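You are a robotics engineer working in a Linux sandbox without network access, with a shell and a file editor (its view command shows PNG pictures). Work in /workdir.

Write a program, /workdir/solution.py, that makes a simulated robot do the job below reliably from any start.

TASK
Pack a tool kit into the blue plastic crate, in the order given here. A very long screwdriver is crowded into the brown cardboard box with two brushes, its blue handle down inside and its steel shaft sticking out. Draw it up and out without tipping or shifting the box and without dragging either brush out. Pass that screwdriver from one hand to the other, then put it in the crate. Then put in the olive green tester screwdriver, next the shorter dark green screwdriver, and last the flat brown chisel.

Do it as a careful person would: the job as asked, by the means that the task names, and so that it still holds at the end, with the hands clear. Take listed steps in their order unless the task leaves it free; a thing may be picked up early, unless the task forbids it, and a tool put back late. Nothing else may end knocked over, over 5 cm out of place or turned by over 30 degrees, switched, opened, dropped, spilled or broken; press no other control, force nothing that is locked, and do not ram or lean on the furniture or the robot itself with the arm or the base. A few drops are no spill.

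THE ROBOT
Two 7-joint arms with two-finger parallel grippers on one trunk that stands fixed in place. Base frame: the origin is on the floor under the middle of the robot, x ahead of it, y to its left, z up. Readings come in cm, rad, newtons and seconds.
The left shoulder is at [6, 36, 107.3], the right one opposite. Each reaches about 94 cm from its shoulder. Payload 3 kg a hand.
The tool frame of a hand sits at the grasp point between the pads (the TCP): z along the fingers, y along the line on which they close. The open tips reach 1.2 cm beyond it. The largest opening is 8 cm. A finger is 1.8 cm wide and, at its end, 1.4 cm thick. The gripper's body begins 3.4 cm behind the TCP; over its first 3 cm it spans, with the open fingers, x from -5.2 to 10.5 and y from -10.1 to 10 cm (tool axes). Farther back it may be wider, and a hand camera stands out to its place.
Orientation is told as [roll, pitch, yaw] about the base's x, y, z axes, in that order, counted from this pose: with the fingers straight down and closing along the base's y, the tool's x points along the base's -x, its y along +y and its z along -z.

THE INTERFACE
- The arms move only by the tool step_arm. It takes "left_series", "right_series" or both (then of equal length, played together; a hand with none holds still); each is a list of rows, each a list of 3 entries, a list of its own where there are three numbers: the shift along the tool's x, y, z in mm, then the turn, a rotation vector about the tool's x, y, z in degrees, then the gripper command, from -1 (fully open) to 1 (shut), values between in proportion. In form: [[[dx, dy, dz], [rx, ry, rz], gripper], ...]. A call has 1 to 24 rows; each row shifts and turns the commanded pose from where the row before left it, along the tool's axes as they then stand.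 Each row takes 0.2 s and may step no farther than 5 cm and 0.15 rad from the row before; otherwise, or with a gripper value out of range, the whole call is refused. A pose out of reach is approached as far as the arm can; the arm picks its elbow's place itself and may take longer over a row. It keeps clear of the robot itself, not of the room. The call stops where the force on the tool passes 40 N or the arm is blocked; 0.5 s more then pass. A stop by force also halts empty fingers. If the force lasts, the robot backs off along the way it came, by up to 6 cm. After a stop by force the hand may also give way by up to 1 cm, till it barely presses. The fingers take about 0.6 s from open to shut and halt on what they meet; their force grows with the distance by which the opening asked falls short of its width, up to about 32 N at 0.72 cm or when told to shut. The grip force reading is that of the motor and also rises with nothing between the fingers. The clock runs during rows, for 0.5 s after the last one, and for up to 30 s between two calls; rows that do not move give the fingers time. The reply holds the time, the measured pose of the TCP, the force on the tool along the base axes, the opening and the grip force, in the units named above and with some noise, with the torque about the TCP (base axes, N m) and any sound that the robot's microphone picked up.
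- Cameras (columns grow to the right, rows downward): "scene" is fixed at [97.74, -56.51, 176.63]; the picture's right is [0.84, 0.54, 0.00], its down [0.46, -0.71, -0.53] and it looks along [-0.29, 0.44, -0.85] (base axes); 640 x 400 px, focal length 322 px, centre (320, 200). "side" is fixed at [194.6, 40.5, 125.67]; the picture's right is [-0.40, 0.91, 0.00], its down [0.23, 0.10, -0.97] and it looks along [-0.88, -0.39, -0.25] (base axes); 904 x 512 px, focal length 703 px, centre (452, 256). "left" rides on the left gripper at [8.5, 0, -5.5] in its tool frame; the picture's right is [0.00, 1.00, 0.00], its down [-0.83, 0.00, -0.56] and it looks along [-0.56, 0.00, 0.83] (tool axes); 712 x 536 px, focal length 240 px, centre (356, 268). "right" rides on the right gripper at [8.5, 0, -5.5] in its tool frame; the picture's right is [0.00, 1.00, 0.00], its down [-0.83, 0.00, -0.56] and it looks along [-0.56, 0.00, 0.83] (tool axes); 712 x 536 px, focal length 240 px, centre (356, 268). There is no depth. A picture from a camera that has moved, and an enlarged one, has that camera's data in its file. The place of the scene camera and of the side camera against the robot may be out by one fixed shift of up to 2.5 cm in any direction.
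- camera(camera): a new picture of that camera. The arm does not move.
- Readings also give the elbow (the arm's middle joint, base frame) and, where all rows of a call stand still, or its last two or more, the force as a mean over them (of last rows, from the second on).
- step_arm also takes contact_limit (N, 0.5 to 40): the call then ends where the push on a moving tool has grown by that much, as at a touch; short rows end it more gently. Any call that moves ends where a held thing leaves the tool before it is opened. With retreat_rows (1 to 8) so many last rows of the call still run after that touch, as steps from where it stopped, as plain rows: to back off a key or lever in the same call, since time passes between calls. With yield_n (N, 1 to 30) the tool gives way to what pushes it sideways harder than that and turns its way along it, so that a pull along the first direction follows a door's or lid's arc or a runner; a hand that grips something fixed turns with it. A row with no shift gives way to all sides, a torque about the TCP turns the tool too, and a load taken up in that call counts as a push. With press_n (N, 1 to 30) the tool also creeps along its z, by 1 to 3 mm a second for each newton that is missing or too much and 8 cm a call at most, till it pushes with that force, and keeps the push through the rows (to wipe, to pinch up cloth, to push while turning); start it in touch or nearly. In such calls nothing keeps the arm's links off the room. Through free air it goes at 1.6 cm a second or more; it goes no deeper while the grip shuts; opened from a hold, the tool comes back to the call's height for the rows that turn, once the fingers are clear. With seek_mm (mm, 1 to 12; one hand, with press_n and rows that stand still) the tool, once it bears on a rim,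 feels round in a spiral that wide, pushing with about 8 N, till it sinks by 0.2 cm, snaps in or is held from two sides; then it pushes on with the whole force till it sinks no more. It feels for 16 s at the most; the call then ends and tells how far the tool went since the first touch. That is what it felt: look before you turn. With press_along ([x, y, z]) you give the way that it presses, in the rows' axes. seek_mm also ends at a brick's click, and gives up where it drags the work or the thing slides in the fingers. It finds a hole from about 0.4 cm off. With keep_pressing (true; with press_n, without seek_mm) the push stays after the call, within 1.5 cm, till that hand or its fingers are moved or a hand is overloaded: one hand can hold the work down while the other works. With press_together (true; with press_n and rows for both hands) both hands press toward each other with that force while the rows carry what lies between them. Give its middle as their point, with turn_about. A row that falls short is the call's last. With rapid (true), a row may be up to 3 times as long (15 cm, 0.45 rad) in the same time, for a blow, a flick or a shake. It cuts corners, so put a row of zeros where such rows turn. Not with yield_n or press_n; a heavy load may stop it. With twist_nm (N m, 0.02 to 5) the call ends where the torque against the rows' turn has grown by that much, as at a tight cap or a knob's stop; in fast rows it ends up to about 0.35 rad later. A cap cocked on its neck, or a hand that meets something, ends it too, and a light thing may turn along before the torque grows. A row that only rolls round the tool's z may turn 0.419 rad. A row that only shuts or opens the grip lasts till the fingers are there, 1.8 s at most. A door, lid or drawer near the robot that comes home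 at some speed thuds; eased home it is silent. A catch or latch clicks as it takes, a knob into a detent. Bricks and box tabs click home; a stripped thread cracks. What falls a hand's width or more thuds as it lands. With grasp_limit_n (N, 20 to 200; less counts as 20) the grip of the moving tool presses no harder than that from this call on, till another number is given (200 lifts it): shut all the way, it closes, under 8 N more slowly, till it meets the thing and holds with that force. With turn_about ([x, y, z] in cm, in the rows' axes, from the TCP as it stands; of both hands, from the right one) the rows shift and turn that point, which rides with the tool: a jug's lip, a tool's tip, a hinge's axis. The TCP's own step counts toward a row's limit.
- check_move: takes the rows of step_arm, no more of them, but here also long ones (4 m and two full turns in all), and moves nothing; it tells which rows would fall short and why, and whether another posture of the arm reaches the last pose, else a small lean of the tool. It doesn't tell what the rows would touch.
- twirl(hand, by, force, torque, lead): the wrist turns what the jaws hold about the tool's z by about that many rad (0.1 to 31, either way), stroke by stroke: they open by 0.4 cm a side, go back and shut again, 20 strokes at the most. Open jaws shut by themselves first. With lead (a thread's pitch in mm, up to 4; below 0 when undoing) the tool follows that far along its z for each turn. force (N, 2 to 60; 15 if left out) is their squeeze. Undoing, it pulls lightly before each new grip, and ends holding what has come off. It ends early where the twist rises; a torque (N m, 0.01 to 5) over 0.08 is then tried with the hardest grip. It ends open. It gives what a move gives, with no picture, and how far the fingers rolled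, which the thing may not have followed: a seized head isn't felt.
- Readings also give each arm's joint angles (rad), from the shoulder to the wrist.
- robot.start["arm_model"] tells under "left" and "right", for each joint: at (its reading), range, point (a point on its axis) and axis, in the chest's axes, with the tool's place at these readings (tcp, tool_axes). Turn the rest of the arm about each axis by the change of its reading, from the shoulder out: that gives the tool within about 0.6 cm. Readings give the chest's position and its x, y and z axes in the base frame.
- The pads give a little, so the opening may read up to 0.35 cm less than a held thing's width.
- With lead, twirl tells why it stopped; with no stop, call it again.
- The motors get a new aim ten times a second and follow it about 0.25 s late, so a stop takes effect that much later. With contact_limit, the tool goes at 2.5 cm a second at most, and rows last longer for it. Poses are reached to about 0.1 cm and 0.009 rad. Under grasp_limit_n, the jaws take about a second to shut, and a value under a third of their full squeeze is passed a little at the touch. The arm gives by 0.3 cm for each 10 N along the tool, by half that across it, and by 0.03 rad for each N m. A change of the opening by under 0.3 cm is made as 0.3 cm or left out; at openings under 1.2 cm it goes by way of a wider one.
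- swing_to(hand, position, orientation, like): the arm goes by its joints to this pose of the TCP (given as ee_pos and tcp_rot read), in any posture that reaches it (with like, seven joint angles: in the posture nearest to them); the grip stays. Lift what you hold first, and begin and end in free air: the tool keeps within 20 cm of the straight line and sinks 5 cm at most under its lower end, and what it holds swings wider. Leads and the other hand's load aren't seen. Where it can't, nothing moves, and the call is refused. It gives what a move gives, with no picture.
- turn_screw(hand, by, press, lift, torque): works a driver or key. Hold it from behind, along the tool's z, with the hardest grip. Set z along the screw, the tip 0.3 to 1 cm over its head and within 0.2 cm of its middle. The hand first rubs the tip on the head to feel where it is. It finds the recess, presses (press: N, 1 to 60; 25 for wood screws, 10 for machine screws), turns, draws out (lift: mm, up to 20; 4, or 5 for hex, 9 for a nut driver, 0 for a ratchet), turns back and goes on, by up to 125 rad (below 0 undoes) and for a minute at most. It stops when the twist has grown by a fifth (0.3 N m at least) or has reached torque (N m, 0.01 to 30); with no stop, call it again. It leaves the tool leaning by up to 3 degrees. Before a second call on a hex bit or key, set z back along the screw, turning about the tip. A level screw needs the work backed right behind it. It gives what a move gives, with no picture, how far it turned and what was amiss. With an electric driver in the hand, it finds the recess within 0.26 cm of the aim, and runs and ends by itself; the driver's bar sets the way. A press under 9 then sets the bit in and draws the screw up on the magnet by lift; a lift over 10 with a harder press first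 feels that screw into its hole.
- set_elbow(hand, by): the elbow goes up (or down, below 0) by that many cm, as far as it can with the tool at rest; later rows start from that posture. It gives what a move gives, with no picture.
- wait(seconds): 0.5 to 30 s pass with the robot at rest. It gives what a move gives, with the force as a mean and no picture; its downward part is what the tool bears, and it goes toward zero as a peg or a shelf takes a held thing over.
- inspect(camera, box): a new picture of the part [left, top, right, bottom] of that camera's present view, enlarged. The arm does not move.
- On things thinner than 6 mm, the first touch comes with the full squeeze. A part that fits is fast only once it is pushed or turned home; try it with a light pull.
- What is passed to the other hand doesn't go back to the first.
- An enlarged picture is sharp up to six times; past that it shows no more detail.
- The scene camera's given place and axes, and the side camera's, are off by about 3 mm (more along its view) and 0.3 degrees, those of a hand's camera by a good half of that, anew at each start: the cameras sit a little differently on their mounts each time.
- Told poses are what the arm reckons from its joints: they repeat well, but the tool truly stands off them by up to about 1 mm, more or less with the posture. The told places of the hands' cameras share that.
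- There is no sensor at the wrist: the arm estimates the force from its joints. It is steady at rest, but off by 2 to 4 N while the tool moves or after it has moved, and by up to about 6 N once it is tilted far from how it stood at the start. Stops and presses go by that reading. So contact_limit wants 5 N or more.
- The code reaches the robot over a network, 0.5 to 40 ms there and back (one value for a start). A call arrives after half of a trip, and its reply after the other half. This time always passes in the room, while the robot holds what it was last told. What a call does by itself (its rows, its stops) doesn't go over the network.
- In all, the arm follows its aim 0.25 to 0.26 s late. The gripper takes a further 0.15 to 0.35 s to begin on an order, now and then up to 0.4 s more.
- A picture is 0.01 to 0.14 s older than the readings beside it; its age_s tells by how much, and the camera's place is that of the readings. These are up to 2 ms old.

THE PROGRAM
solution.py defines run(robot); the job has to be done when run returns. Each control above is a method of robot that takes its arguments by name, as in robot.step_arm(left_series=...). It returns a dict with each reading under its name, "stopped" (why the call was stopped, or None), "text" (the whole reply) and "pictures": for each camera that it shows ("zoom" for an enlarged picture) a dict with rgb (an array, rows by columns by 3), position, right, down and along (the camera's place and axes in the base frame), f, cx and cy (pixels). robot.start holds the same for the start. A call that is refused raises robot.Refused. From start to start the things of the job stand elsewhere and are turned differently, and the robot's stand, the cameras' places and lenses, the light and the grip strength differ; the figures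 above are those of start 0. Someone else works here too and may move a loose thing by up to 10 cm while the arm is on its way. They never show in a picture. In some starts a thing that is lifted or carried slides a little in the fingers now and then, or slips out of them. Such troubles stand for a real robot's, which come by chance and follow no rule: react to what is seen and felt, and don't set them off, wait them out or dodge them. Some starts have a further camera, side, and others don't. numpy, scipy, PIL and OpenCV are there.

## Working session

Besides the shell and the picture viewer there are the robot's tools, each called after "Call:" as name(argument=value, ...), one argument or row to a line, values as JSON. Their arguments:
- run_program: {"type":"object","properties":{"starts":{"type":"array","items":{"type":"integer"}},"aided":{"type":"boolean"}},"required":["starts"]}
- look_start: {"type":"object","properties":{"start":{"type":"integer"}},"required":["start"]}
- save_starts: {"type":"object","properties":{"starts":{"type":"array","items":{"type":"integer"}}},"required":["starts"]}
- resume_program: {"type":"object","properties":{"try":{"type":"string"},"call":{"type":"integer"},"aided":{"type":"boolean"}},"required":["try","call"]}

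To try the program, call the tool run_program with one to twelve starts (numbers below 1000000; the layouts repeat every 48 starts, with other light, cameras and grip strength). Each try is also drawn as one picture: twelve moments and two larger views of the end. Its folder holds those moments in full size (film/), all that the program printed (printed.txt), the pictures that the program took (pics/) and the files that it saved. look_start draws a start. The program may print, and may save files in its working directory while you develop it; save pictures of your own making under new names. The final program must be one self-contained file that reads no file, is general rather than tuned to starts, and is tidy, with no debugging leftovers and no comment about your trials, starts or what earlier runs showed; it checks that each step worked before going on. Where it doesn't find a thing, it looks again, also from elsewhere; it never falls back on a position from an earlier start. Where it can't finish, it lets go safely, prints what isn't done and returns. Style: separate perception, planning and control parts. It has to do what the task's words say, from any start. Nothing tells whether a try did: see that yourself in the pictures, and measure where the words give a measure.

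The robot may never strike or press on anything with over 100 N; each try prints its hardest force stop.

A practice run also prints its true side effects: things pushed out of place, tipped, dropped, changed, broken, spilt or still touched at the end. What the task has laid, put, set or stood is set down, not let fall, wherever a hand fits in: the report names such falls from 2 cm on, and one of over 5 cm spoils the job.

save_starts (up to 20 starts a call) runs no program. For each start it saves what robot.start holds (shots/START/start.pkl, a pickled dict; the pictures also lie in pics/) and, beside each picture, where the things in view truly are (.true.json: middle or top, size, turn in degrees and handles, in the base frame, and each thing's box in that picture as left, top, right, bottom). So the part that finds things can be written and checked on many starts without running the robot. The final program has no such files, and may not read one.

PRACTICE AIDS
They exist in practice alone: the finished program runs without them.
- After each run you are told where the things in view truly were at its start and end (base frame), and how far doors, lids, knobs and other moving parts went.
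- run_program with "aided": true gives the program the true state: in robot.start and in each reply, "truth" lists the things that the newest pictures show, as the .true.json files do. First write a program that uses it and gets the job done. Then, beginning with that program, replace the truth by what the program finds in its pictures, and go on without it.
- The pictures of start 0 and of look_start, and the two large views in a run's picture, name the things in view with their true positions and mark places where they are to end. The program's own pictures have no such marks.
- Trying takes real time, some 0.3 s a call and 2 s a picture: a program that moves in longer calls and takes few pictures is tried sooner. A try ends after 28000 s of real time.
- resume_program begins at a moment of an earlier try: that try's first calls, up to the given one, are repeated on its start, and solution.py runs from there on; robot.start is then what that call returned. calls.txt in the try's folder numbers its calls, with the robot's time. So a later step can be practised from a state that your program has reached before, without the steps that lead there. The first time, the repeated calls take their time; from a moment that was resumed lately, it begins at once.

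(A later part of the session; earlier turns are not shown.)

```bash
cd /workdir; cat src/e_job.py
```

```text
# =============================================================================
# The job
# =============================================================================

PARKING = {hand: hand_pose((50, side * 52, 121), -side * 0.5, -0.2) for hand, side in SIDE.items()}
SURVEY = {"left": hand_pose((66, 14, 120), 0, 0.05), "right": hand_pose((66, -26, 120), 0, 0.05)}
SURVEY_CROSS = np.array([(5.5, 0, 0), (0, 4, 0), (-4, 0, 0), (0, -6, 0), (0, 0, 0)])
SURVEY_SHIFTS = np.array([(0, 0, 0), (-3, 6, -2), (-6, -4, 4)])
MOST_STEPS = 30
MOST_REPEATS = 5
MOST_NUDGES = 3
MOST_STRAY = 16.0
AWKWARD = 16.0


class Job:
    """Packs the kit tool by tool; after a setback it looks again and goes on from what it finds."""

    def __init__(self, robot):
        self.rig = Rig(robot)
        self.room = self.planner = self.crate_in_scene = None
        self.scene, self.overviews = self.rig.first_views["scene"], []
        self.packer = self.packer_grips = self.hold = self.doubted = None
        self.last_seen = {}
        self.survey_shifts = itertools.cycle(SURVEY_SHIFTS)
        self.passed = False
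        self.relaid, self.nudges, self.dead_ends, self.packed = set(), Counter(), Counter(), []

    # ---- looking ------------------------------------------------------------

    def survey_from(self, shift):
        views = {hand: [] for hand in SIDE}
        for step in SURVEY_CROSS:
            self.rig.glide({hand: shifted(SURVEY[hand], shift + step) for hand in SIDE})
            self.rig.settle()
            for hand in SIDE:
                views[hand].append(self.rig.look(hand))
        points, colours = zip(*(stereo_cloud(cross[-1], cross[:-1]) for cross in views.values()))
        self.overviews = views["left"][::2] + views["right"][-1:]
        return build_room(np.vstack(points), np.vstack(colours), self.overviews)

    def survey(self):
        """Builds the room's model and notes where the tools lie."""
        rig, earlier = self.rig, self.room
        for shift in itertools.islice(self.survey_shifts, len(SURVEY_SHIFTS)):
            try:
                self.room = room = self.survey_from(shift)
                break
            except Setback as setback:
                print(f"Survey: {setback}; looking from elsewhere.")
        else:
            raise Halt("the bench with the crate was not found")
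        self.planner = Planner(rig.arms, room, rig.mishaps)
        self.packer = self.packer or ("left" if room.crate[1, 3] > 0 else "right")
        self.crate_in_scene = seek_crate(self.scene, room.crate, 4, rise=2.5)[0]
        views = [rig.look_closely(hand, patch(np.r_[rig.tcp(hand)[:2, 3], room.level], (25, 28))) for hand in SIDE]
        for tool in KIT:
            if tool in self.packed:
                room.tools[tool] = earlier.tools[tool]
            else:
                self.note(tool, sight_tool(views, room, tool, np.array([60, 0, room.level]), np.array([40, 55])))
        room.set_clutter(true_clutter(room))
        if LONG not in room.tools and (LONG not in self.last_seen or self.seen_at_box(LONG)):
            T = self.note(LONG, sight_standing(self.overviews, room, LONG), LEAST_STANDING_SCORE)
            if T is not None:
                room.set_clutter(room.clutter[LONG.distance(T, room.clutter) > 2.5])

    def seen_at_box(self, tool):
        return tool in self.last_seen and self.room.over_box(self.last_seen[tool], 3)

    def survey_again(self):
        """Builds the room's model anew, from another place."""
        self.crate_moved()
        for hand in SIDE:
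            self.travel(hand, SURVEY[hand])
            self.rig.grip(hand, FULL_OPENING)
        self.survey()

    def crate_moved(self):
        """Follows the crate in the scene camera; tells whether it stands elsewhere than it did."""
        view, before = self.rig.look("scene"), self.crate_in_scene
        T = follow_crate(view, self.scene, before)
        if T is None:
            return False
        self.room.move_crate(self.room.crate @ inverse(before) @ T)
        self.scene, self.crate_in_scene = view, T
        print("The crate has been moved.")
        return True

    def note(self, tool, sightings, least_score=LEAST_SCORE):
        """Enters the best sighting of a tool in the room's model, or strikes the tool from it."""
        self.room.tools.pop(tool, None)
        if sightings and sightings[0].score > least_score:
            self.room.tools[tool] = sightings[0].pose
            self.last_seen[tool] = tool.point(sightings[0].pose)
        return self.room.tools.get(tool)

    def look_over(self, target, eyes):
        """A view down on a place, from whichever hand has the better way to it."""
        rig, options = self.rig, []
        for hand in SIDE:
            with suppress(Setback):
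                T, price = self.planner.overlook(hand, rig.tcp(hand), target, rig.body(OTHER[hand]), eyes)
                options.append((price, hand, T))
        if not options:
            raise Setback("no hand can look at the place")
        _, hand, T = min(options, key=lambda option: option[0])
        self.travel(hand, T)
        rig.grip(hand, FULL_OPENING)
        view = rig.look_closely(hand, patch(target, (24, 24)))
        eyes.append(view.eye)
        return view

    def locate(self, tool):
        """Where a tool lies; if that is not known, the hands look for it from place to place."""
        eyes, last_seen = [], self.last_seen.get(tool)
        if tool is LONG and tool not in self.room.tools and self.seen_at_box(tool):
            self.survey_again()
        for target in self.planner.search_places(last_seen):
            if tool in self.room.tools:
                break
            with suppress(Setback):
                self.note(tool, sight_tool([self.look_over(target, eyes)], self.room, tool, target, 28))
        if tool not in self.room.tools:
            self.survey_again()
        elif last_seen is None:
            self.room.set_clutter(true_clutter(self.room))
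        if tool not in self.room.tools:
            raise Halt(f"the {tool.name} was not found")
        return self.room.tools[tool]

    def watch(self, tcp):
        """Takes the free hand to where it sees the held tool from the side, with its hand at tcp."""
        rig, hand = self.rig, self.hold.hand
        watcher, bodies = OTHER[hand], np.vstack([rig.body(hand), rig.arms[hand].body(tcp)])
        self.travel(watcher, self.planner.side_view(rig.tcp(watcher), self.hold, tcp, bodies))

    def review_grip(self):
        """Has the free hand's camera measure how the held tool sits, if need be from a better
        place; tells whether that has changed."""
        rig, hold = self.rig, self.hold
        tcp = rig.tcp(hold.hand)
        ends, margin = carry(tcp, hold.ends()), 3 + 0.2 * hold.lever
        for again in (False, True):
            if again:
                self.watch(tcp)
            view = rig.look_closely(OTHER[hold.hand], corners(ends.min(0) - margin, ends.max(0) + margin))
            sighting = sight_held(view, hold, tcp)
            self.check_hold()
            if sighting.score > SURE_SCORE and sighting.shown > 0.2:
                self.hold = Hold(hold.hand, hold.tool, inverse(tcp) @ sighting.pose)
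                break
        return np.linalg.norm(self.hold.ends() - hold.ends(), axis=1).max() > 1.2

    # ---- moving -------------------------------------------------------------

    def holds(self, hand):
        return self.hold is not None and self.hold.hand == hand

    def check_hold(self):
        """Makes sure that the fingers still hold the tool."""
        hold = self.hold
        if hold and self.rig.opening(hold.hand) < 0.5 * min(hold.least_width, hold.tool.grips[-1][2]):
            self.last_seen[hold.tool] = hold.tool.point(self.rig.tcp(hold.hand) @ hold.grip, hold.tool.balance)
            self.hold = None
            raise Setback(f"the {hold.tool.name} slipped out of the {hold.hand} hand")

    def route(self, hand, goal):
        rig, other = self.rig, self.rig.body(OTHER[hand])
        if self.holds(OTHER[hand]):
            other = np.vstack([other, self.hold.balls(rig.tcp(OTHER[hand]))])
        opening = max(rig.opening(hand), rig.asked[hand])
        return self.planner.route(hand, rig.tcp(hand), goal, opening, self.hold if self.holds(hand) else None, other)

    def follow(self, hand, route):
        for T in route:
            self.rig.glide({hand: T}, 0.8 if self.holds(hand) else 1.0)
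            self.check_hold()
            if self.rig.stray(hand) > MOST_STRAY:
                raise Setback(f"the {hand} elbow has strayed")
            self.rig.lift_elbow(hand)

    def travel(self, hand, goal):
        """Takes a hand to a goal by a clear route; the other hand makes way if it has to."""
        if np.sum(gap(self.rig.tcp(hand), goal)) > 0.05:
            try:
                route = self.route(hand, goal)
            except Setback:
                self.park(OTHER[hand])
                route = self.route(hand, goal)
            self.follow(hand, route)

    def park(self, hand):
        """Takes an empty hand out of the way."""
        if not self.holds(hand) and gap(self.rig.tcp(hand), PARKING[hand])[0] > 2:
            self.follow(hand, self.route(hand, PARKING[hand]))

    # ---- the steps ----------------------------------------------------------

    def hand_for(self, tool):
        """The hand that has to take a tool up for its next step."""
        return OTHER[self.packer] if tool is LONG and not self.passed else self.packer

    def purpose(self, tool):
        """What a tool is taken up for: the bounds of that step's parameters, and its cost for a hold."""
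        planner = self.planner
        if self.hand_for(tool) == self.packer:
            return planner.stow_bounds(tool), planner.stow_cost
        self.packer_grips = grips = planner.stowing_grips(self.packer, tool)
        return planner.MEETING_BOUNDS, lambda hold, p: planner.meeting_cost(hold, grips, p)

    def choose_plan(self, tool, T):
        """The way to take a tool, for its next step or for laying it nearer;
        if there is none, the way to push it out into the open."""
        planner, hand = self.planner, self.hand_for(tool)
        if T[2, 0] > 0.5:
            return planner.draw(hand, tool, T, *self.purpose(tool))
        best, price = None, np.inf
        with suppress(Setback):
            best, price = planner.pick(hand, tool, T, *self.purpose(tool))
        if price < 5:
            return best
        price -= planner.stowing_grips(self.packer, tool)[1].min()
        helpers = (hand,) if tool is LONG and self.passed else SIDE
        for helper in () if best and tool in self.relaid else helpers:
            with suppress(Setback):
                pick, cost = planner.relay(helper, tool, T, hand)
                if cost < price:
                    best, price = pick, cost
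        if best and price > AWKWARD and self.nudges[tool] < MOST_NUDGES:
            with suppress(Setback):
                return planner.nudge(helpers, tool, T)
        return best or planner.nudge(helpers, tool, T)

    def last_look(self, hand, tool, T):
        """Makes sure that a tool still lies at T, by the fingers; a second look at the same place overrules it."""
        view = self.rig.look(hand)
        there = fit_lying(view, view.clear, self.room, tool, T)
        overruled = self.doubted is not None and gap(self.doubted, T)[0] < 1.0
        self.doubted = None
        if there.shown > 0.15 and there.edges < LEAST_EDGES and not overruled:
            self.doubted = T
            raise Setback(f"the {tool.name} no longer lies by the fingers")

    def approach(self, plan, expected):
        """Brings the fingers down to a tool and tells how it lies and how much higher the bench was felt;
        or None if a close look shows that the plan no longer suits it."""
        rig, room, hand, tool = self.rig, self.room, plan.hand, plan.tool
        self.park(OTHER[hand])
        rig.asked[hand] = float(plan.opening)
        self.travel(hand, backed(plan.aim(expected, room.floor(tool.point(expected))), STAND_OFF))
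        T = self.note(tool, sight_again(rig.look(hand), room, tool, expected))
        if T is None:
            raise Setback(f"the {tool.name} is not where it was seen")
        if tool.flat and T[:3, 0] @ expected[:3, 0] < 0:
            T = T @ pose(spin(EZ, np.pi), tool.length * EX)
        T = self.planner.adapt(plan, expected, T)
        if T is None:
            return None
        aim = plan.aim(T, room.floor(tool.point(T)))
        rig.glide({hand: backed(aim, STAND_OFF - 2)})
        error = rig.touch_down(hand, shifted(aim, -SKIM * EZ))
        if error is not None:
            rig.glide({hand: shifted(rig.tcp(hand), SKIM * EZ)})
        self.last_look(hand, tool, shifted(T, (error or 0.0) * EZ))
        return T, error or 0.0

    def take_up(self, pick, T, error):
        """Shuts the fingers on the tool that lies between them and lifts it."""
        rig, room, hand, tool = self.rig, self.room, pick.hand, pick.tool
        hold = pick.grasp(T, room.floor(tool.point(T)))[1]
        rig.pinch(hold, 0.5 + 4 * abs(pick.way[3]))
        self.hold = hold
        del room.tools[tool]
        room.relevel(error)
        rig.creep(hand, shifted(rig.tcp(hand), LIFT * EZ))
        if pick.relay:
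            self.lay_nearer()

    def push(self, nudge, T):
        """Pushes the tool that lies by the finger; where it ends up has to be seen."""
        rig, hand = self.rig, nudge.hand
        del self.room.tools[nudge.tool]
        self.nudges[nudge.tool] += 1
        rig.creep(hand, shifted(rig.tcp(hand), nudge.stroke(T, self.room.level)[2] + SKIM * EZ), np.inf)
        rig.creep(hand, backed(rig.tcp(hand), STAND_OFF))

    def draw_out(self, draw, expected):
        """Takes the tool that stands in the box by its shaft, frees it from the rim and draws it up
        along its length, bit by bit; if the box or a brush comes along, it lets the tool down again."""
        rig, room, hand, tool = self.rig, self.room, draw.hand, draw.tool
        height = self.planner.drawing_height()
        self.park(OTHER[hand])
        rig.asked[hand] = draw.opening
        self.travel(hand, backed(draw.stages(expected, height)[0][0], STAND_OFF))
        sighting = fit_standing([rig.look(hand), *self.overviews], room, tool, expected)
        T = self.note(tool, [sighting], LEAST_STANDING_SCORE)
        if T is None:
            raise Setback(f"the {tool.name} is not where it was seen")
        (aim, freed, drawn), hold = draw.stages(T, height)
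        rig.creep(hand, aim, 0.6)
        rig.pinch(hold, 0.45)
        self.hold, before = hold, rig.look("scene")
        del room.tools[tool]
        rim = carry(room.box, np.vstack(rectangle_sides(*BOX_SIZE[:2], 0)) @ np.eye(2, 3) + BOX_SIZE * EZ)
        watched = np.vstack([rim, room.box_contents()])
        for place in np.linspace(freed, drawn, 4):
            if not rig.creep(hand, place, np.inf) or not unchanged(rig.look("scene"), before, watched):
                rig.mishaps.append(freed)
                rig.creep(hand, freed, np.inf)
                rig.creep(hand, aim, np.inf)
                rig.grip(hand, draw.opening)
                self.hold = None
                rig.creep(hand, backed(rig.tcp(hand), STAND_OFF))
                raise Setback(f"the {tool.name} caught on the box or on a brush")

    def fetch(self, tool):
        """Takes a tool up, or pushes it to where it can be taken."""
        expected = self.locate(tool)
        try:
            plan = self.choose_plan(tool, expected)
        except Setback:
            del self.room.tools[tool]
            self.dead_ends[tool] += 1
            if self.dead_ends[tool] == 2 and not self.room.in_crate(tool.point(expected)):
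                self.survey_again()
            raise
        if isinstance(plan, Draw):
            return self.draw_out(plan, expected)
        reached = self.approach(plan, expected)
        if reached and isinstance(plan, Pick):
            self.take_up(plan, *reached)
        elif reached:
            self.push(plan, reached[0])

    def hand_over(self):
        """Passes the held tool to the other hand."""
        rig, planned = self.rig, self.hold
        giver, taker = planned.hand, OTHER[planned.hand]
        giving, taking, taken = self.planner.meet(planned, self.packer_grips, rig.tcp(giver))
        opening = float(taken.width + 3.5)
        if separation(rig.body(taker), place_balls(giving, HAND)) < 15:
            self.park(taker)
        self.travel(giver, giving)
        rig.asked[taker] = opening
        self.travel(taker, backed(taking, STAND_OFF))
        self.review_grip()
        aim = rig.tcp(giver) @ self.hold.grip @ inverse(giving @ planned.grip) @ taking
        if gap(aim, taking)[0] > 4:
            return
        self.travel(taker, backed(aim, STAND_OFF - 2))
        rig.creep(taker, aim, 0.6)
        self.check_hold()
        try:
            rig.pinch(taken, 0.45)
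        except Setback:
            rig.creep(taker, backed(aim, STAND_OFF))
            raise
        self.hold, self.passed = taken, True
        rig.grip(giver, planned.width + 3.5)
        rig.creep(giver, backed(rig.tcp(giver), STAND_OFF))
        self.check_hold()

    def release(self, rise):
        """Lets go of the tool, which rests on something, and rises; tells where it should now lie."""
        rig, hand, tool = self.rig, self.hold.hand, self.hold.tool
        self.check_hold()
        T = rig.tcp(hand) @ self.hold.grip
        rig.grip(hand, self.hold.width + RELEASE_GAP)
        self.hold = None
        self.last_seen[tool] = middle = tool.point(T)
        self.room.tools[tool] = tool.lying_at(middle, heading(T), self.room.floor(middle))
        rig.creep(hand, shifted(rig.tcp(hand), rise * EZ))
        return self.room.tools[tool]

    def set_down(self, berth):
        """Lowers the held tool to its berth and lets go; tells where it should now lie."""
        rig, hand = self.rig, self.hold.hand
        if berth.gap > 0.3:
            rig.creep(hand, berth.tcp, 1.0)
        elif rig.touch_down(hand, shifted(berth.tcp, -berth.gap * EZ), 1.2) is not None:
            rig.glide({hand: shifted(rig.tcp(hand), (SKIM + abs(berth.tcp[2, 1]) * RELEASE_GAP / 2) * EZ)})
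        return self.release(berth.rise)

    def lay_nearer(self):
        """Lays the held tool on the open bench, where the hand that needs it can take it well."""
        hand, tool = self.hold.hand, self.hold.tool
        berth = self.planner.rest(self.hold, self.rig.tcp(hand), self.hand_for(tool))
        self.travel(hand, shifted(berth.tcp, berth.rise * EZ))
        self.relaid.add(tool)
        self.set_down(berth)

    def stow(self):
        """Lays the held tool in the crate and makes sure that it lies there."""
        rig, room, hand, tool = self.rig, self.room, self.hold.hand, self.hold.tool
        self.crate_moved()
        try:
            berth = self.planner.stow(self.hold, rig.tcp(hand))
        except Setback:
            return self.lay_nearer()
        entry = shifted(berth.tcp, berth.rise * EZ)
        if tool is LONG:
            self.watch(entry)
        self.travel(hand, entry)
        if self.crate_moved() or (tool is LONG and self.review_grip()):
            return
        expected = self.set_down(berth)
        self.note(tool, sight_again(rig.look(hand), room, tool, expected))
        if self.crate_moved():
            room.tools.pop(tool, None)
        if room.in_crate(tool.point(self.locate(tool))):
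            self.packed.append(tool)

    def untangle(self, hand):
        """Brings an arm whose elbow has strayed back to its usual posture, stretched out high over the bench."""
        rig = self.rig
        self.park(OTHER[hand])
        high = rig.tcp(hand)
        high[2, 3] = max(high[2, 3], self.room.level + 40)
        rig.creep(hand, high, np.inf)
        rig.unwind(hand)
        rig.glide({hand: hand_pose((72, SIDE[hand] * 26, high[2, 3]), coordinates(rig.tcp(hand))[5])})
        rig.lift_elbow(hand)
        rig.resume_posture(hand)

    def recover(self):
        """After a setback, draws the empty hands back from whatever they are near."""
        if self.hold:
            with suppress(Setback):
                self.rig.grip(self.hold.hand, 0)
                self.check_hold()
        for hand in SIDE:
            T = self.rig.tcp(hand)
            if not self.holds(hand) and T[2, 3] < self.room.level + 6:
                with suppress(Setback):
                    self.rig.grip(hand, max(self.rig.opening(hand), self.rig.asked[hand]))
                    self.rig.creep(hand, shifted(T, 6 * EZ) if self.room.in_crate(T[:3, 3]) else backed(T, 8))
            if self.rig.stray(hand) > MOST_STRAY:
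                with suppress(Setback):
                    self.untangle(hand)

    def advance(self, tool):
        """Takes the next step with a tool."""
        if self.hold is None:
            self.fetch(tool)
        elif self.hold.hand != self.hand_for(tool):
            self.lay_nearer()
        elif self.hold.hand == self.packer:
            self.stow()
        else:
            self.hand_over()

    def pack(self, tool):
        """Takes steps with a tool till it has been seen to lie in the crate."""
        setbacks = Counter()
        for _ in range(MOST_STEPS):
            try:
                self.advance(tool)
            except Setback as setback:
                print(f"Setback: {setback}.")
                setbacks[str(setback)] += 1
                self.recover()
            if tool in self.packed:
                print(f"The {tool.name} is in the crate.")
                return
            if max(setbacks.values(), default=0) > MOST_REPEATS:
                break
        if self.hold or self.hand_for(tool) != self.packer or not self.room.in_crate(tool.point(self.locate(tool))):
            raise Halt(f"the {tool.name} could not be packed")
        print(f"The {tool.name} lies in the crate as it fell; no hand can take it up to set it down again.")
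        self.packed.append(tool)

    def lower_here(self):
        """Sets the held tool down on whatever is under it."""
        hand, tcp = self.hold.hand, self.rig.tcp(self.hold.hand)
        height = self.planner.headroom(np.vstack([self.hold.balls(tcp), self.rig.body(hand)]))
        self.rig.touch_down(hand, shifted(tcp, -height * EZ), np.inf)
        self.rig.glide({hand: shifted(self.rig.tcp(hand), 3 * SKIM * EZ)})
        self.release(2 * LIFT)

    def finish(self):
        """Sets down what is still held and takes the hands out of the way."""
        for way in (self.lay_nearer, self.lower_here):
            if self.hold:
                with suppress(Setback):
                    way()
        for hand in (*SIDE, *SIDE):
            with suppress(Setback):
                self.park(hand)


def run(robot):
    job = Job(robot)
    try:
        job.survey()
        for tool in KIT:
            job.pack(tool)
    except (Halt, Setback) as reason:
        print(f"Stopped: {reason}.")
        print("Not packed: " + ", ".join(tool.name for tool in KIT if tool not in job.packed) + ".")
    if job.planner:
        job.finish()
```

```bash
cd /workdir; sed -n 1,330p src/c_planning.py
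```

```text
# =============================================================================
# Planning
# =============================================================================

LEAST_SLACK = 0.25
SKIM = 0.1
STAND_OFF = 11.0
LIFT = 3.5
RELEASE_GAP = 1.6
SWING = 0.2
NUDGE_GAP = 0.9


def patch(centre, half):
    """The corners of a level patch round a point."""
    return corners(centre - np.r_[half, 0], centre + np.r_[half, 0])


def least(balls, distances):
    return (distances - balls[..., 3]).min(-1)


def separation(a, b):
    """The least gap between two sets of balls."""
    a, b = a.astype(np.float32), b.astype(np.float32)
    squares = dot(a[..., :3], a[..., :3]) + np.swapaxes(dot(b[..., :3], b[..., :3]), -1, -2)
    squares -= 2 * a[..., :3] @ np.swapaxes(b[..., :3], -1, -2)
    return (np.sqrt(np.abs(squares)) - a[..., 3:] - b[..., None, :, 3]).min((-1, -2))


def backed(T, by):
    """A hand's pose drawn back along its fingers."""
    return shifted(T, -T[..., :3, 2] * by)


def run_up(T):
    """Poses on the straight way by which a hand comes to a pose along its fingers, or leaves it."""
    return np.stack([backed(T, by) for by in np.linspace(0, STAND_OFF, 5)])


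def lean(T):
    return np.arccos(np.clip(-T[..., 2, 2], -1, 1))


def effort_of(start, goals):
    """A small cost for how far a hand has to go and to turn."""
    cosine = ((start[:3, :3] * goals[..., :3, :3]).sum((-1, -2)) - 1) / 2
    return 0.015 * np.linalg.norm(goals[..., :3, 3] - start[:3, 3], axis=-1) + 0.3 * np.arccos(np.clip(cosine, -1, 1))


def strain(*slacks):
    """A cost for each row of slacks that grows as one runs out; over 100 once one has."""
    slacks = np.column_stack(slacks)
    short = np.maximum(LEAST_SLACK - slacks, 0)
    return (3 * np.exp(-np.maximum(slacks, 0) / 0.6) + 10 * short).sum(1) + 100 * short.any(1)


def optimise(cost, bounds, rng, effort=1.0, hints=()):
    """The cheapest parameters that a random search within the bounds finds, and their cost.
    Hints are parameters that are worth trying."""
    low, high = np.array(bounds, float).T

    def costs(rows):
        return np.concatenate([cost(part.T) for part in np.array_split(rows, 1 + len(rows) // 300)])

    pool = np.clip(np.vstack([rng.uniform(low, high, (int(1500 * effort), len(low))), *hints]), low, high)
    price = costs(pool)
    for spread, lines in ((0.15, 40), (0.1, 28), (0.07, 20), (0.05, 14), (0.03, 10), (0.03, 6), (0.015, 4), (0.008, 3)):
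        kept = np.argsort(price)[:int(lines * effort + 0.5)]
        steps = rng.normal(0, spread, (len(kept), 400 // lines, len(low))) * (high - low)
        steps *= rng.random(steps.shape) < 0.6
        steps[:, 0] = 0
        tried = np.clip(pool[kept, None] + steps, low, high)
        prices = costs(tried.reshape(-1, len(low))).reshape(len(kept), -1)
        pool, price = tried[np.arange(len(kept)), prices.argmin(1)], prices.min(1)
    return pool[price.argmin()], price.min()


def cheapest_path(lengths, least_strains, strain_of, most_checks=250):
    """The cheapest chain of legs from point 0 to point 1, or None. The true strain of a leg,
    strain_of(i, j), is worked out only once the leg looks worth taking."""
    prices, known = lengths + least_strains + 0.3, np.zeros(lengths.shape, bool)
    while True:
        usable = (prices < 100) & (known | (known.sum() < 2 * most_checks))
        following = csgraph.dijkstra(prices * usable, indices=1, return_predecessors=True)[1]
        if following[0] < 0:
            return None
        path = [0]
        while path[-1] != 1:
            path.append(following[path[-1]])
        unknown = [(i, j) for i, j in zip(path, path[1:]) if not known[i, j]]
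        if not unknown:
            return path
        for i, j in unknown:
            prices[i, j] = prices[j, i] = lengths[i, j] + strain_of(i, j)
            known[i, j] = known[j, i] = True


def square_grip(s, flip, pitch):
    """The pose of a tool in a hand that holds it at s, pitched about the line of closing."""
    rot = spin(EY, pitch) @ spin(EZ, np.pi * (flip > 0)) @ FINGERS_DOWN
    return inverse(pose(rot, np.multiply.outer(s, EX)))


@dataclass
class Pick:
    """A way to take a lying tool: the place along it, and the hand's flip, pitch and skew."""
    hand: str
    tool: Tool
    way: np.ndarray
    relay: bool = False     # whether the tool is only to be laid where it can be taken better

    @property
    def opening(self):
        width, skew = self.tool.grip_near(self.way[0])[1], np.abs(self.way[3])
        return np.minimum((width + 2 * PAD_HALF_WIDTH * np.sin(skew)) / np.cos(skew) + 2.6, FULL_OPENING)

    def grasp(self, T, floor):
        """The hand's pose on the tool that lies at T, and the hold that it gives."""
        s, flip, pitch, skew = self.way
        s = self.tool.grip_near(s)[0]
        rot = spin(EY, pitch) @ spin(EZ, np.pi * (flip > 0)) @ FINGERS_DOWN
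        pos = self.tool.point(T, s)
        pos[..., 2] = floor + SKIM + fingertip_depth(rot, 0)
        grip = inverse(pose(spin(EZ, heading(T)) @ rot, pos)) @ T
        return pose(spin(EZ, heading(T) + skew) @ rot, pos), Hold(self.hand, self.tool, grip)

    def aim(self, T, floor):
        return self.grasp(T, floor)[0]


@dataclass
class Nudge:
    """A way to push a lying tool with one open finger: the place along it (beyond it for its ends),
    the side, the push's veer and length, and the hand's yaw, pitch and roll."""
    hand: str
    tool: Tool
    way: np.ndarray
    opening = FULL_OPENING

    def stroke(self, T, floor):
        """The hand's pose beside the tool that lies at T, the point that it pushes, and the push."""
        place, side, veer, length, yaw, pitch, roll = self.way
        s = np.clip(place, 0, self.tool.length)
        endwise = s != place
        inward = np.where(endwise, np.pi * (place > s), -np.copysign(np.pi / 2, side))
        normal, way = (spin(EZ, heading(T) + inward + turn)[..., 0] for turn in (0, veer))
        point = self.tool.point(T, s)
        finger = (point - normal * (PAD_HALF_WIDTH + ~endwise * self.tool.radius(s))[..., None] - NUDGE_GAP * way
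                  + spin(EZ, heading(T))[:, 1] * (0.35 * side * endwise)[..., None])
        rot = spin(EZ, heading(T) + yaw) @ spin(EY, pitch) @ spin(EX, roll) @ FINGERS_DOWN
        to_middle = rot[..., 1] * np.copysign((FULL_OPENING + PAD_THICKNESS) / 2, rot[..., 2, 1:2])
        pos = finger + to_middle - 0.6 * rot[..., 2]
        pos[..., 2] = floor + SKIM + fingertip_depth(rot, FULL_OPENING)
        return pose(rot, pos), point, way * (length * np.where(endwise, 0.6, 1) + NUDGE_GAP)[..., None]

    def aim(self, T, floor):
        return self.stroke(T, floor)[0]

    def outcome(self, T, share=1.0):
        """Where the tool that lies at T should be after a share of the push."""
        _, point, push = self.stroke(T, 0.0)
        return self.tool.pushed(T, point, share * (push - NUDGE_GAP * unit(push)))


@dataclass
class Draw:
    """A way to draw a standing tool out of the box: the place along it, the hand's flip, pitch and roll
    round it, and the two turns about its butt that free it from the rim."""
    hand: str
    tool: Tool
    way: np.ndarray
    opening = 4.5

    def stages(self, T, height):
        """The hand's poses with the tool as it stands at T, freed, and drawn up to a height; and the hold."""
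        s, flip, pitch, roll, *turns = self.way
        hold = Hold(self.hand, self.tool, square_grip(s, flip, pitch))
        freed = T @ pose(spin(np.stack([0 * roll, *turns], -1)))
        drawn = shifted(freed, freed[..., :3, 0] * (height - T[2, 3]) / freed[..., 2, :1])
        in_tool = pose(spin(EX, roll)) @ inverse(hold.grip)
        return np.stack([stage @ in_tool for stage in (T, freed, drawn)]), hold


@dataclass
class Berth:
    """Where a hand lets go of a tool, how far above that it comes in, and the gap left under it."""
    tcp: np.ndarray
    rise: float
    gap: float


class Planner:
    """Chooses grasps, places and routes that the arms can reach without touching anything."""

    def __init__(self, arms, room, mishaps=()):
        self.arms, self.room, self.mishaps = arms, room, mishaps
        self.rng = np.random.default_rng(0)
        self.stowings = defaultdict(list)   # for each tool, the grips and berths in the crate found so far

    def search(self, cost, bounds, what, hints=()):
        for effort in (1.0, 3.0):
            best, price = optimise(cost, bounds, self.rng, effort, hints)
            if price < 100:
                return best, price
        raise Setback(f"there is no clear way to {what}")

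    def wariness(self, tcp):
        """A cost for poses that are like those at which a hand was held up."""
        return sum(6 * np.exp(-effort_of(T, tcp) / 0.12) for T in self.mishaps)

    def clearance(self, balls):
        return least(balls, self.room.distance(balls[..., :3]))

    def tool_clearance(self, balls, but):
        return least(balls, self.room.tool_distance(balls[..., :3], but))

    def litter(self, balls):
        """How likely bits too low to be seen lie by the balls, from 0 to 1; they lie round the clutter."""
        return np.exp(-np.maximum(least(balls, self.room.clutter_distance(balls[..., :3])), 0) / 8)

    def sweep(self, before, after):
        """A cost for dragging balls over the bench toward the clutter, where bits may lie in their way."""
        near, nearer = (self.litter(balls[..., None, :]) for balls in (before, after))
        lengths = np.linalg.norm(after - before, axis=-1)
        return (lengths * (0.05 + np.maximum(3 * nearer - 2 * near, 0.3 * near))).max(-1)

    def headroom(self, balls):
        return least(balls, balls[..., 2] - self.room.floor(balls[..., :3]))

    def slacks(self, hand, poses, opening):
        """What a hand has to spare at each of the poses: in reach, in roll, in the wrist,
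        between hand or arm and what stands about, and between palm and bench."""
        arm, limits = self.arms[hand].posture(poses)
        body = place_balls(poses, hand_balls(opening))
        free = [self.clearance(body), self.clearance(arm), self.headroom(body[..., FINGERS:, :]) - 0.6]
        return np.concatenate([limits, np.stack(free, -1)], -1)

    # ---- picking up ---------------------------------------------------------

    def pick_bounds(self, tool):
        return [(tool.grips[0][0], tool.grips[-1][1]), (-1, 1), (-0.75, 0.75), (-0.9, 0.9)]

    def pick_cost(self, pick, T):
        tcp, hold = pick.grasp(T, self.room.floor(pick.tool.point(T)))
        poses = np.stack([*run_up(tcp), shifted(tcp, EZ * LIFT)])
        body = place_balls(tcp, hand_balls(pick.opening))
        lying, squared = place_balls(T, pick.tool.balls()), hold.balls(tcp)
        crowding = np.maximum(min(self.clearance(lying), 1.5) - self.clearance(squared), 0)
        cost = strain(self.slacks(pick.hand, poses, pick.opening).min(0), self.tool_clearance(body, pick.tool),
                      self.tool_clearance(body[:, FINGERS:], None), 10 * (2.2 - crowding))
        skew = np.abs(pick.way[3])
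        cost += skew * hold.lever * (0.4 + 0.1 * hold.lever * self.litter(squared)) + 8 * skew ** 2 + 3 * crowding ** 2
        return cost + 1.5 * lean(tcp) ** 2 + pick.tool.imbalance(hold.place) + self.wariness(tcp), hold

    def adapt(self, plan, expected, seen):
        """The pose of the tool for a pick or a nudge to aim at: the seen one, or one a little toward
        the expected one if that keeps the hand clear. None if the plan no longer suits."""
        tool, single = plan.tool, replace(plan, way=plan.way[:, None])
        floor = self.room.floor(tool.point(seen))
        distance, angle = gap(plan.aim(seen, floor), plan.aim(expected, floor))
        shift, turn = tool.point(expected) - tool.point(seen), wrap(heading(expected) - heading(seen))
        for share in (0, 0.35, 0.7, 1):
            T = tool.lying_at(tool.point(seen) + share * shift, heading(seen) + share * turn, floor)
            cost = self.pick_cost(single, T)[0] if isinstance(plan, Pick) else self.nudge_cost(single, T)
            if cost[0] < 100 and distance < 2.0 and angle < 0.25 and share * distance < 0.6:
                return T
        return None

    def pick(self, hand, tool, T, bounds=(), sequel=lambda hold, rest: 0.0):
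        """The best way to take a tool, counting the cost of what the hold is then used for."""
        def cost(p):
            price, hold = self.pick_cost(Pick(hand, tool, p[:4]), T)
            return price + sequel(hold, p[4:])

        best, price = self.search(cost, self.pick_bounds(tool) + list(bounds), f"take the {tool.name}")
        return Pick(hand, tool, best[:4]), price

    def relay(self, hand, tool, T, taker):
        """The best way to take a tool only to lay it where the taker can take it better, and its cost."""
        pick, price = self.pick(hand, tool, T, self.REST_BOUNDS, lambda hold, p: self.rest_cost(hold, p, taker))
        return replace(pick, relay=True), price + 1 + 0.2 * tool.length

    # ---- drawing a tool out of the box --------------------------------------

    def drawing_height(self):
        """The height at which a tool's butt is clear of the box and of what sticks out of it."""
        return self.room.box_contents()[:, 2].max(initial=self.room.level + BOX_SIZE[2]) + 3

    def draw(self, hand, tool, T, bounds, sequel):
        """The best way to draw a tool out, with the widest passage for its handle between rim and brushes."""
        def cost(p):
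            poses, hold = Draw(hand, tool, p[:6]).stages(T, height)
            passage = tool.point(poses[1] @ hold.grip, np.arange(tool.handle, tool.length - 8)[:, None])
            free = np.minimum(room.clutter_distance(passage), block_distance(passage, room.box, BOX_SIZE, BOX_WALL))
            poses = np.stack([*poses, *run_up(poses[0])[1:]])
            price = strain(self.slacks(hand, poses, Draw.opening).min(0),
                           self.tool_clearance(place_balls(poses[[0, 3]], HAND[FINGERS:]), None).min(0))
            price += 8 * np.exp(tool.radius(tool.handle / 2) - free.min(0)) + 20 * (p[4] ** 2 + p[5] ** 2)
            return price + 0.2 * tool.imbalance(p[0]) + self.wariness(poses[1]) + sequel(hold, p[6:])

        room, height = self.room, self.drawing_height()
        ways = [tool.grips[-1][:2], (-1, 1), (-0.75, 0.75), (-np.pi, np.pi), (-0.3, 0.3), (-0.3, 0.3)]
        return Draw(hand, tool, self.search(cost, ways + list(bounds), f"draw the {tool.name} out")[0][:6])

    # ---- pushing a tool out into the open -----------------------------------

    def openness(self, points, tool):
        """How much room a hand has round points of a tool."""
        free = np.minimum(self.room.distance(points + 3 * EZ), 3 * self.room.tool_distance(points, tool))
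        return np.minimum(free, 11)

    def nudge_cost(self, nudge, T):
        tool = nudge.tool
        start, _, push = nudge.stroke(T, self.room.floor(tool.point(T)))
        poses = np.stack([*run_up(start), *run_up(shifted(start, push)), shifted(start, push / 2)])
        bodies = place_balls(poses, hand_balls(nudge.opening))
        stages = np.stack([nudge.outcome(T, share) for share in (0, 0.5, 1)])
        lying, halfway, pushed = place_balls(stages, tool.balls())
        ahead, swept = place_balls(shifted(stages[0], push), tool.balls()), np.concatenate([halfway, pushed], -2)
        places = tool.grip_near(tool.balance * np.array([[0.4], [1.1], [1.5], [1.9]]))[0]
        before, after = (self.openness(tool.point(stage, places), tool) for stage in stages[::2])
        gain = (after - before).max(0)
        cost = strain(self.slacks(nudge.hand, poses, nudge.opening).min(0) + (0, 0, 0, 0, 0, 0.3),
                      self.tool_clearance(bodies, tool).min(0), self.tool_clearance(bodies[:3], None).min(0),
                      self.clearance(ahead) - np.minimum(self.clearance(lying), 0), self.clearance(swept) + 3,
                      self.tool_clearance(swept, tool) + 0.5, self.room.inland(swept).min(-1) / 2 - 0.5, gain - 0.5)
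        cost += 0.5 * lean(start) ** 2 + nudge.way[2] ** 2 + self.wariness(start) + self.sweep(lying, pushed)
```

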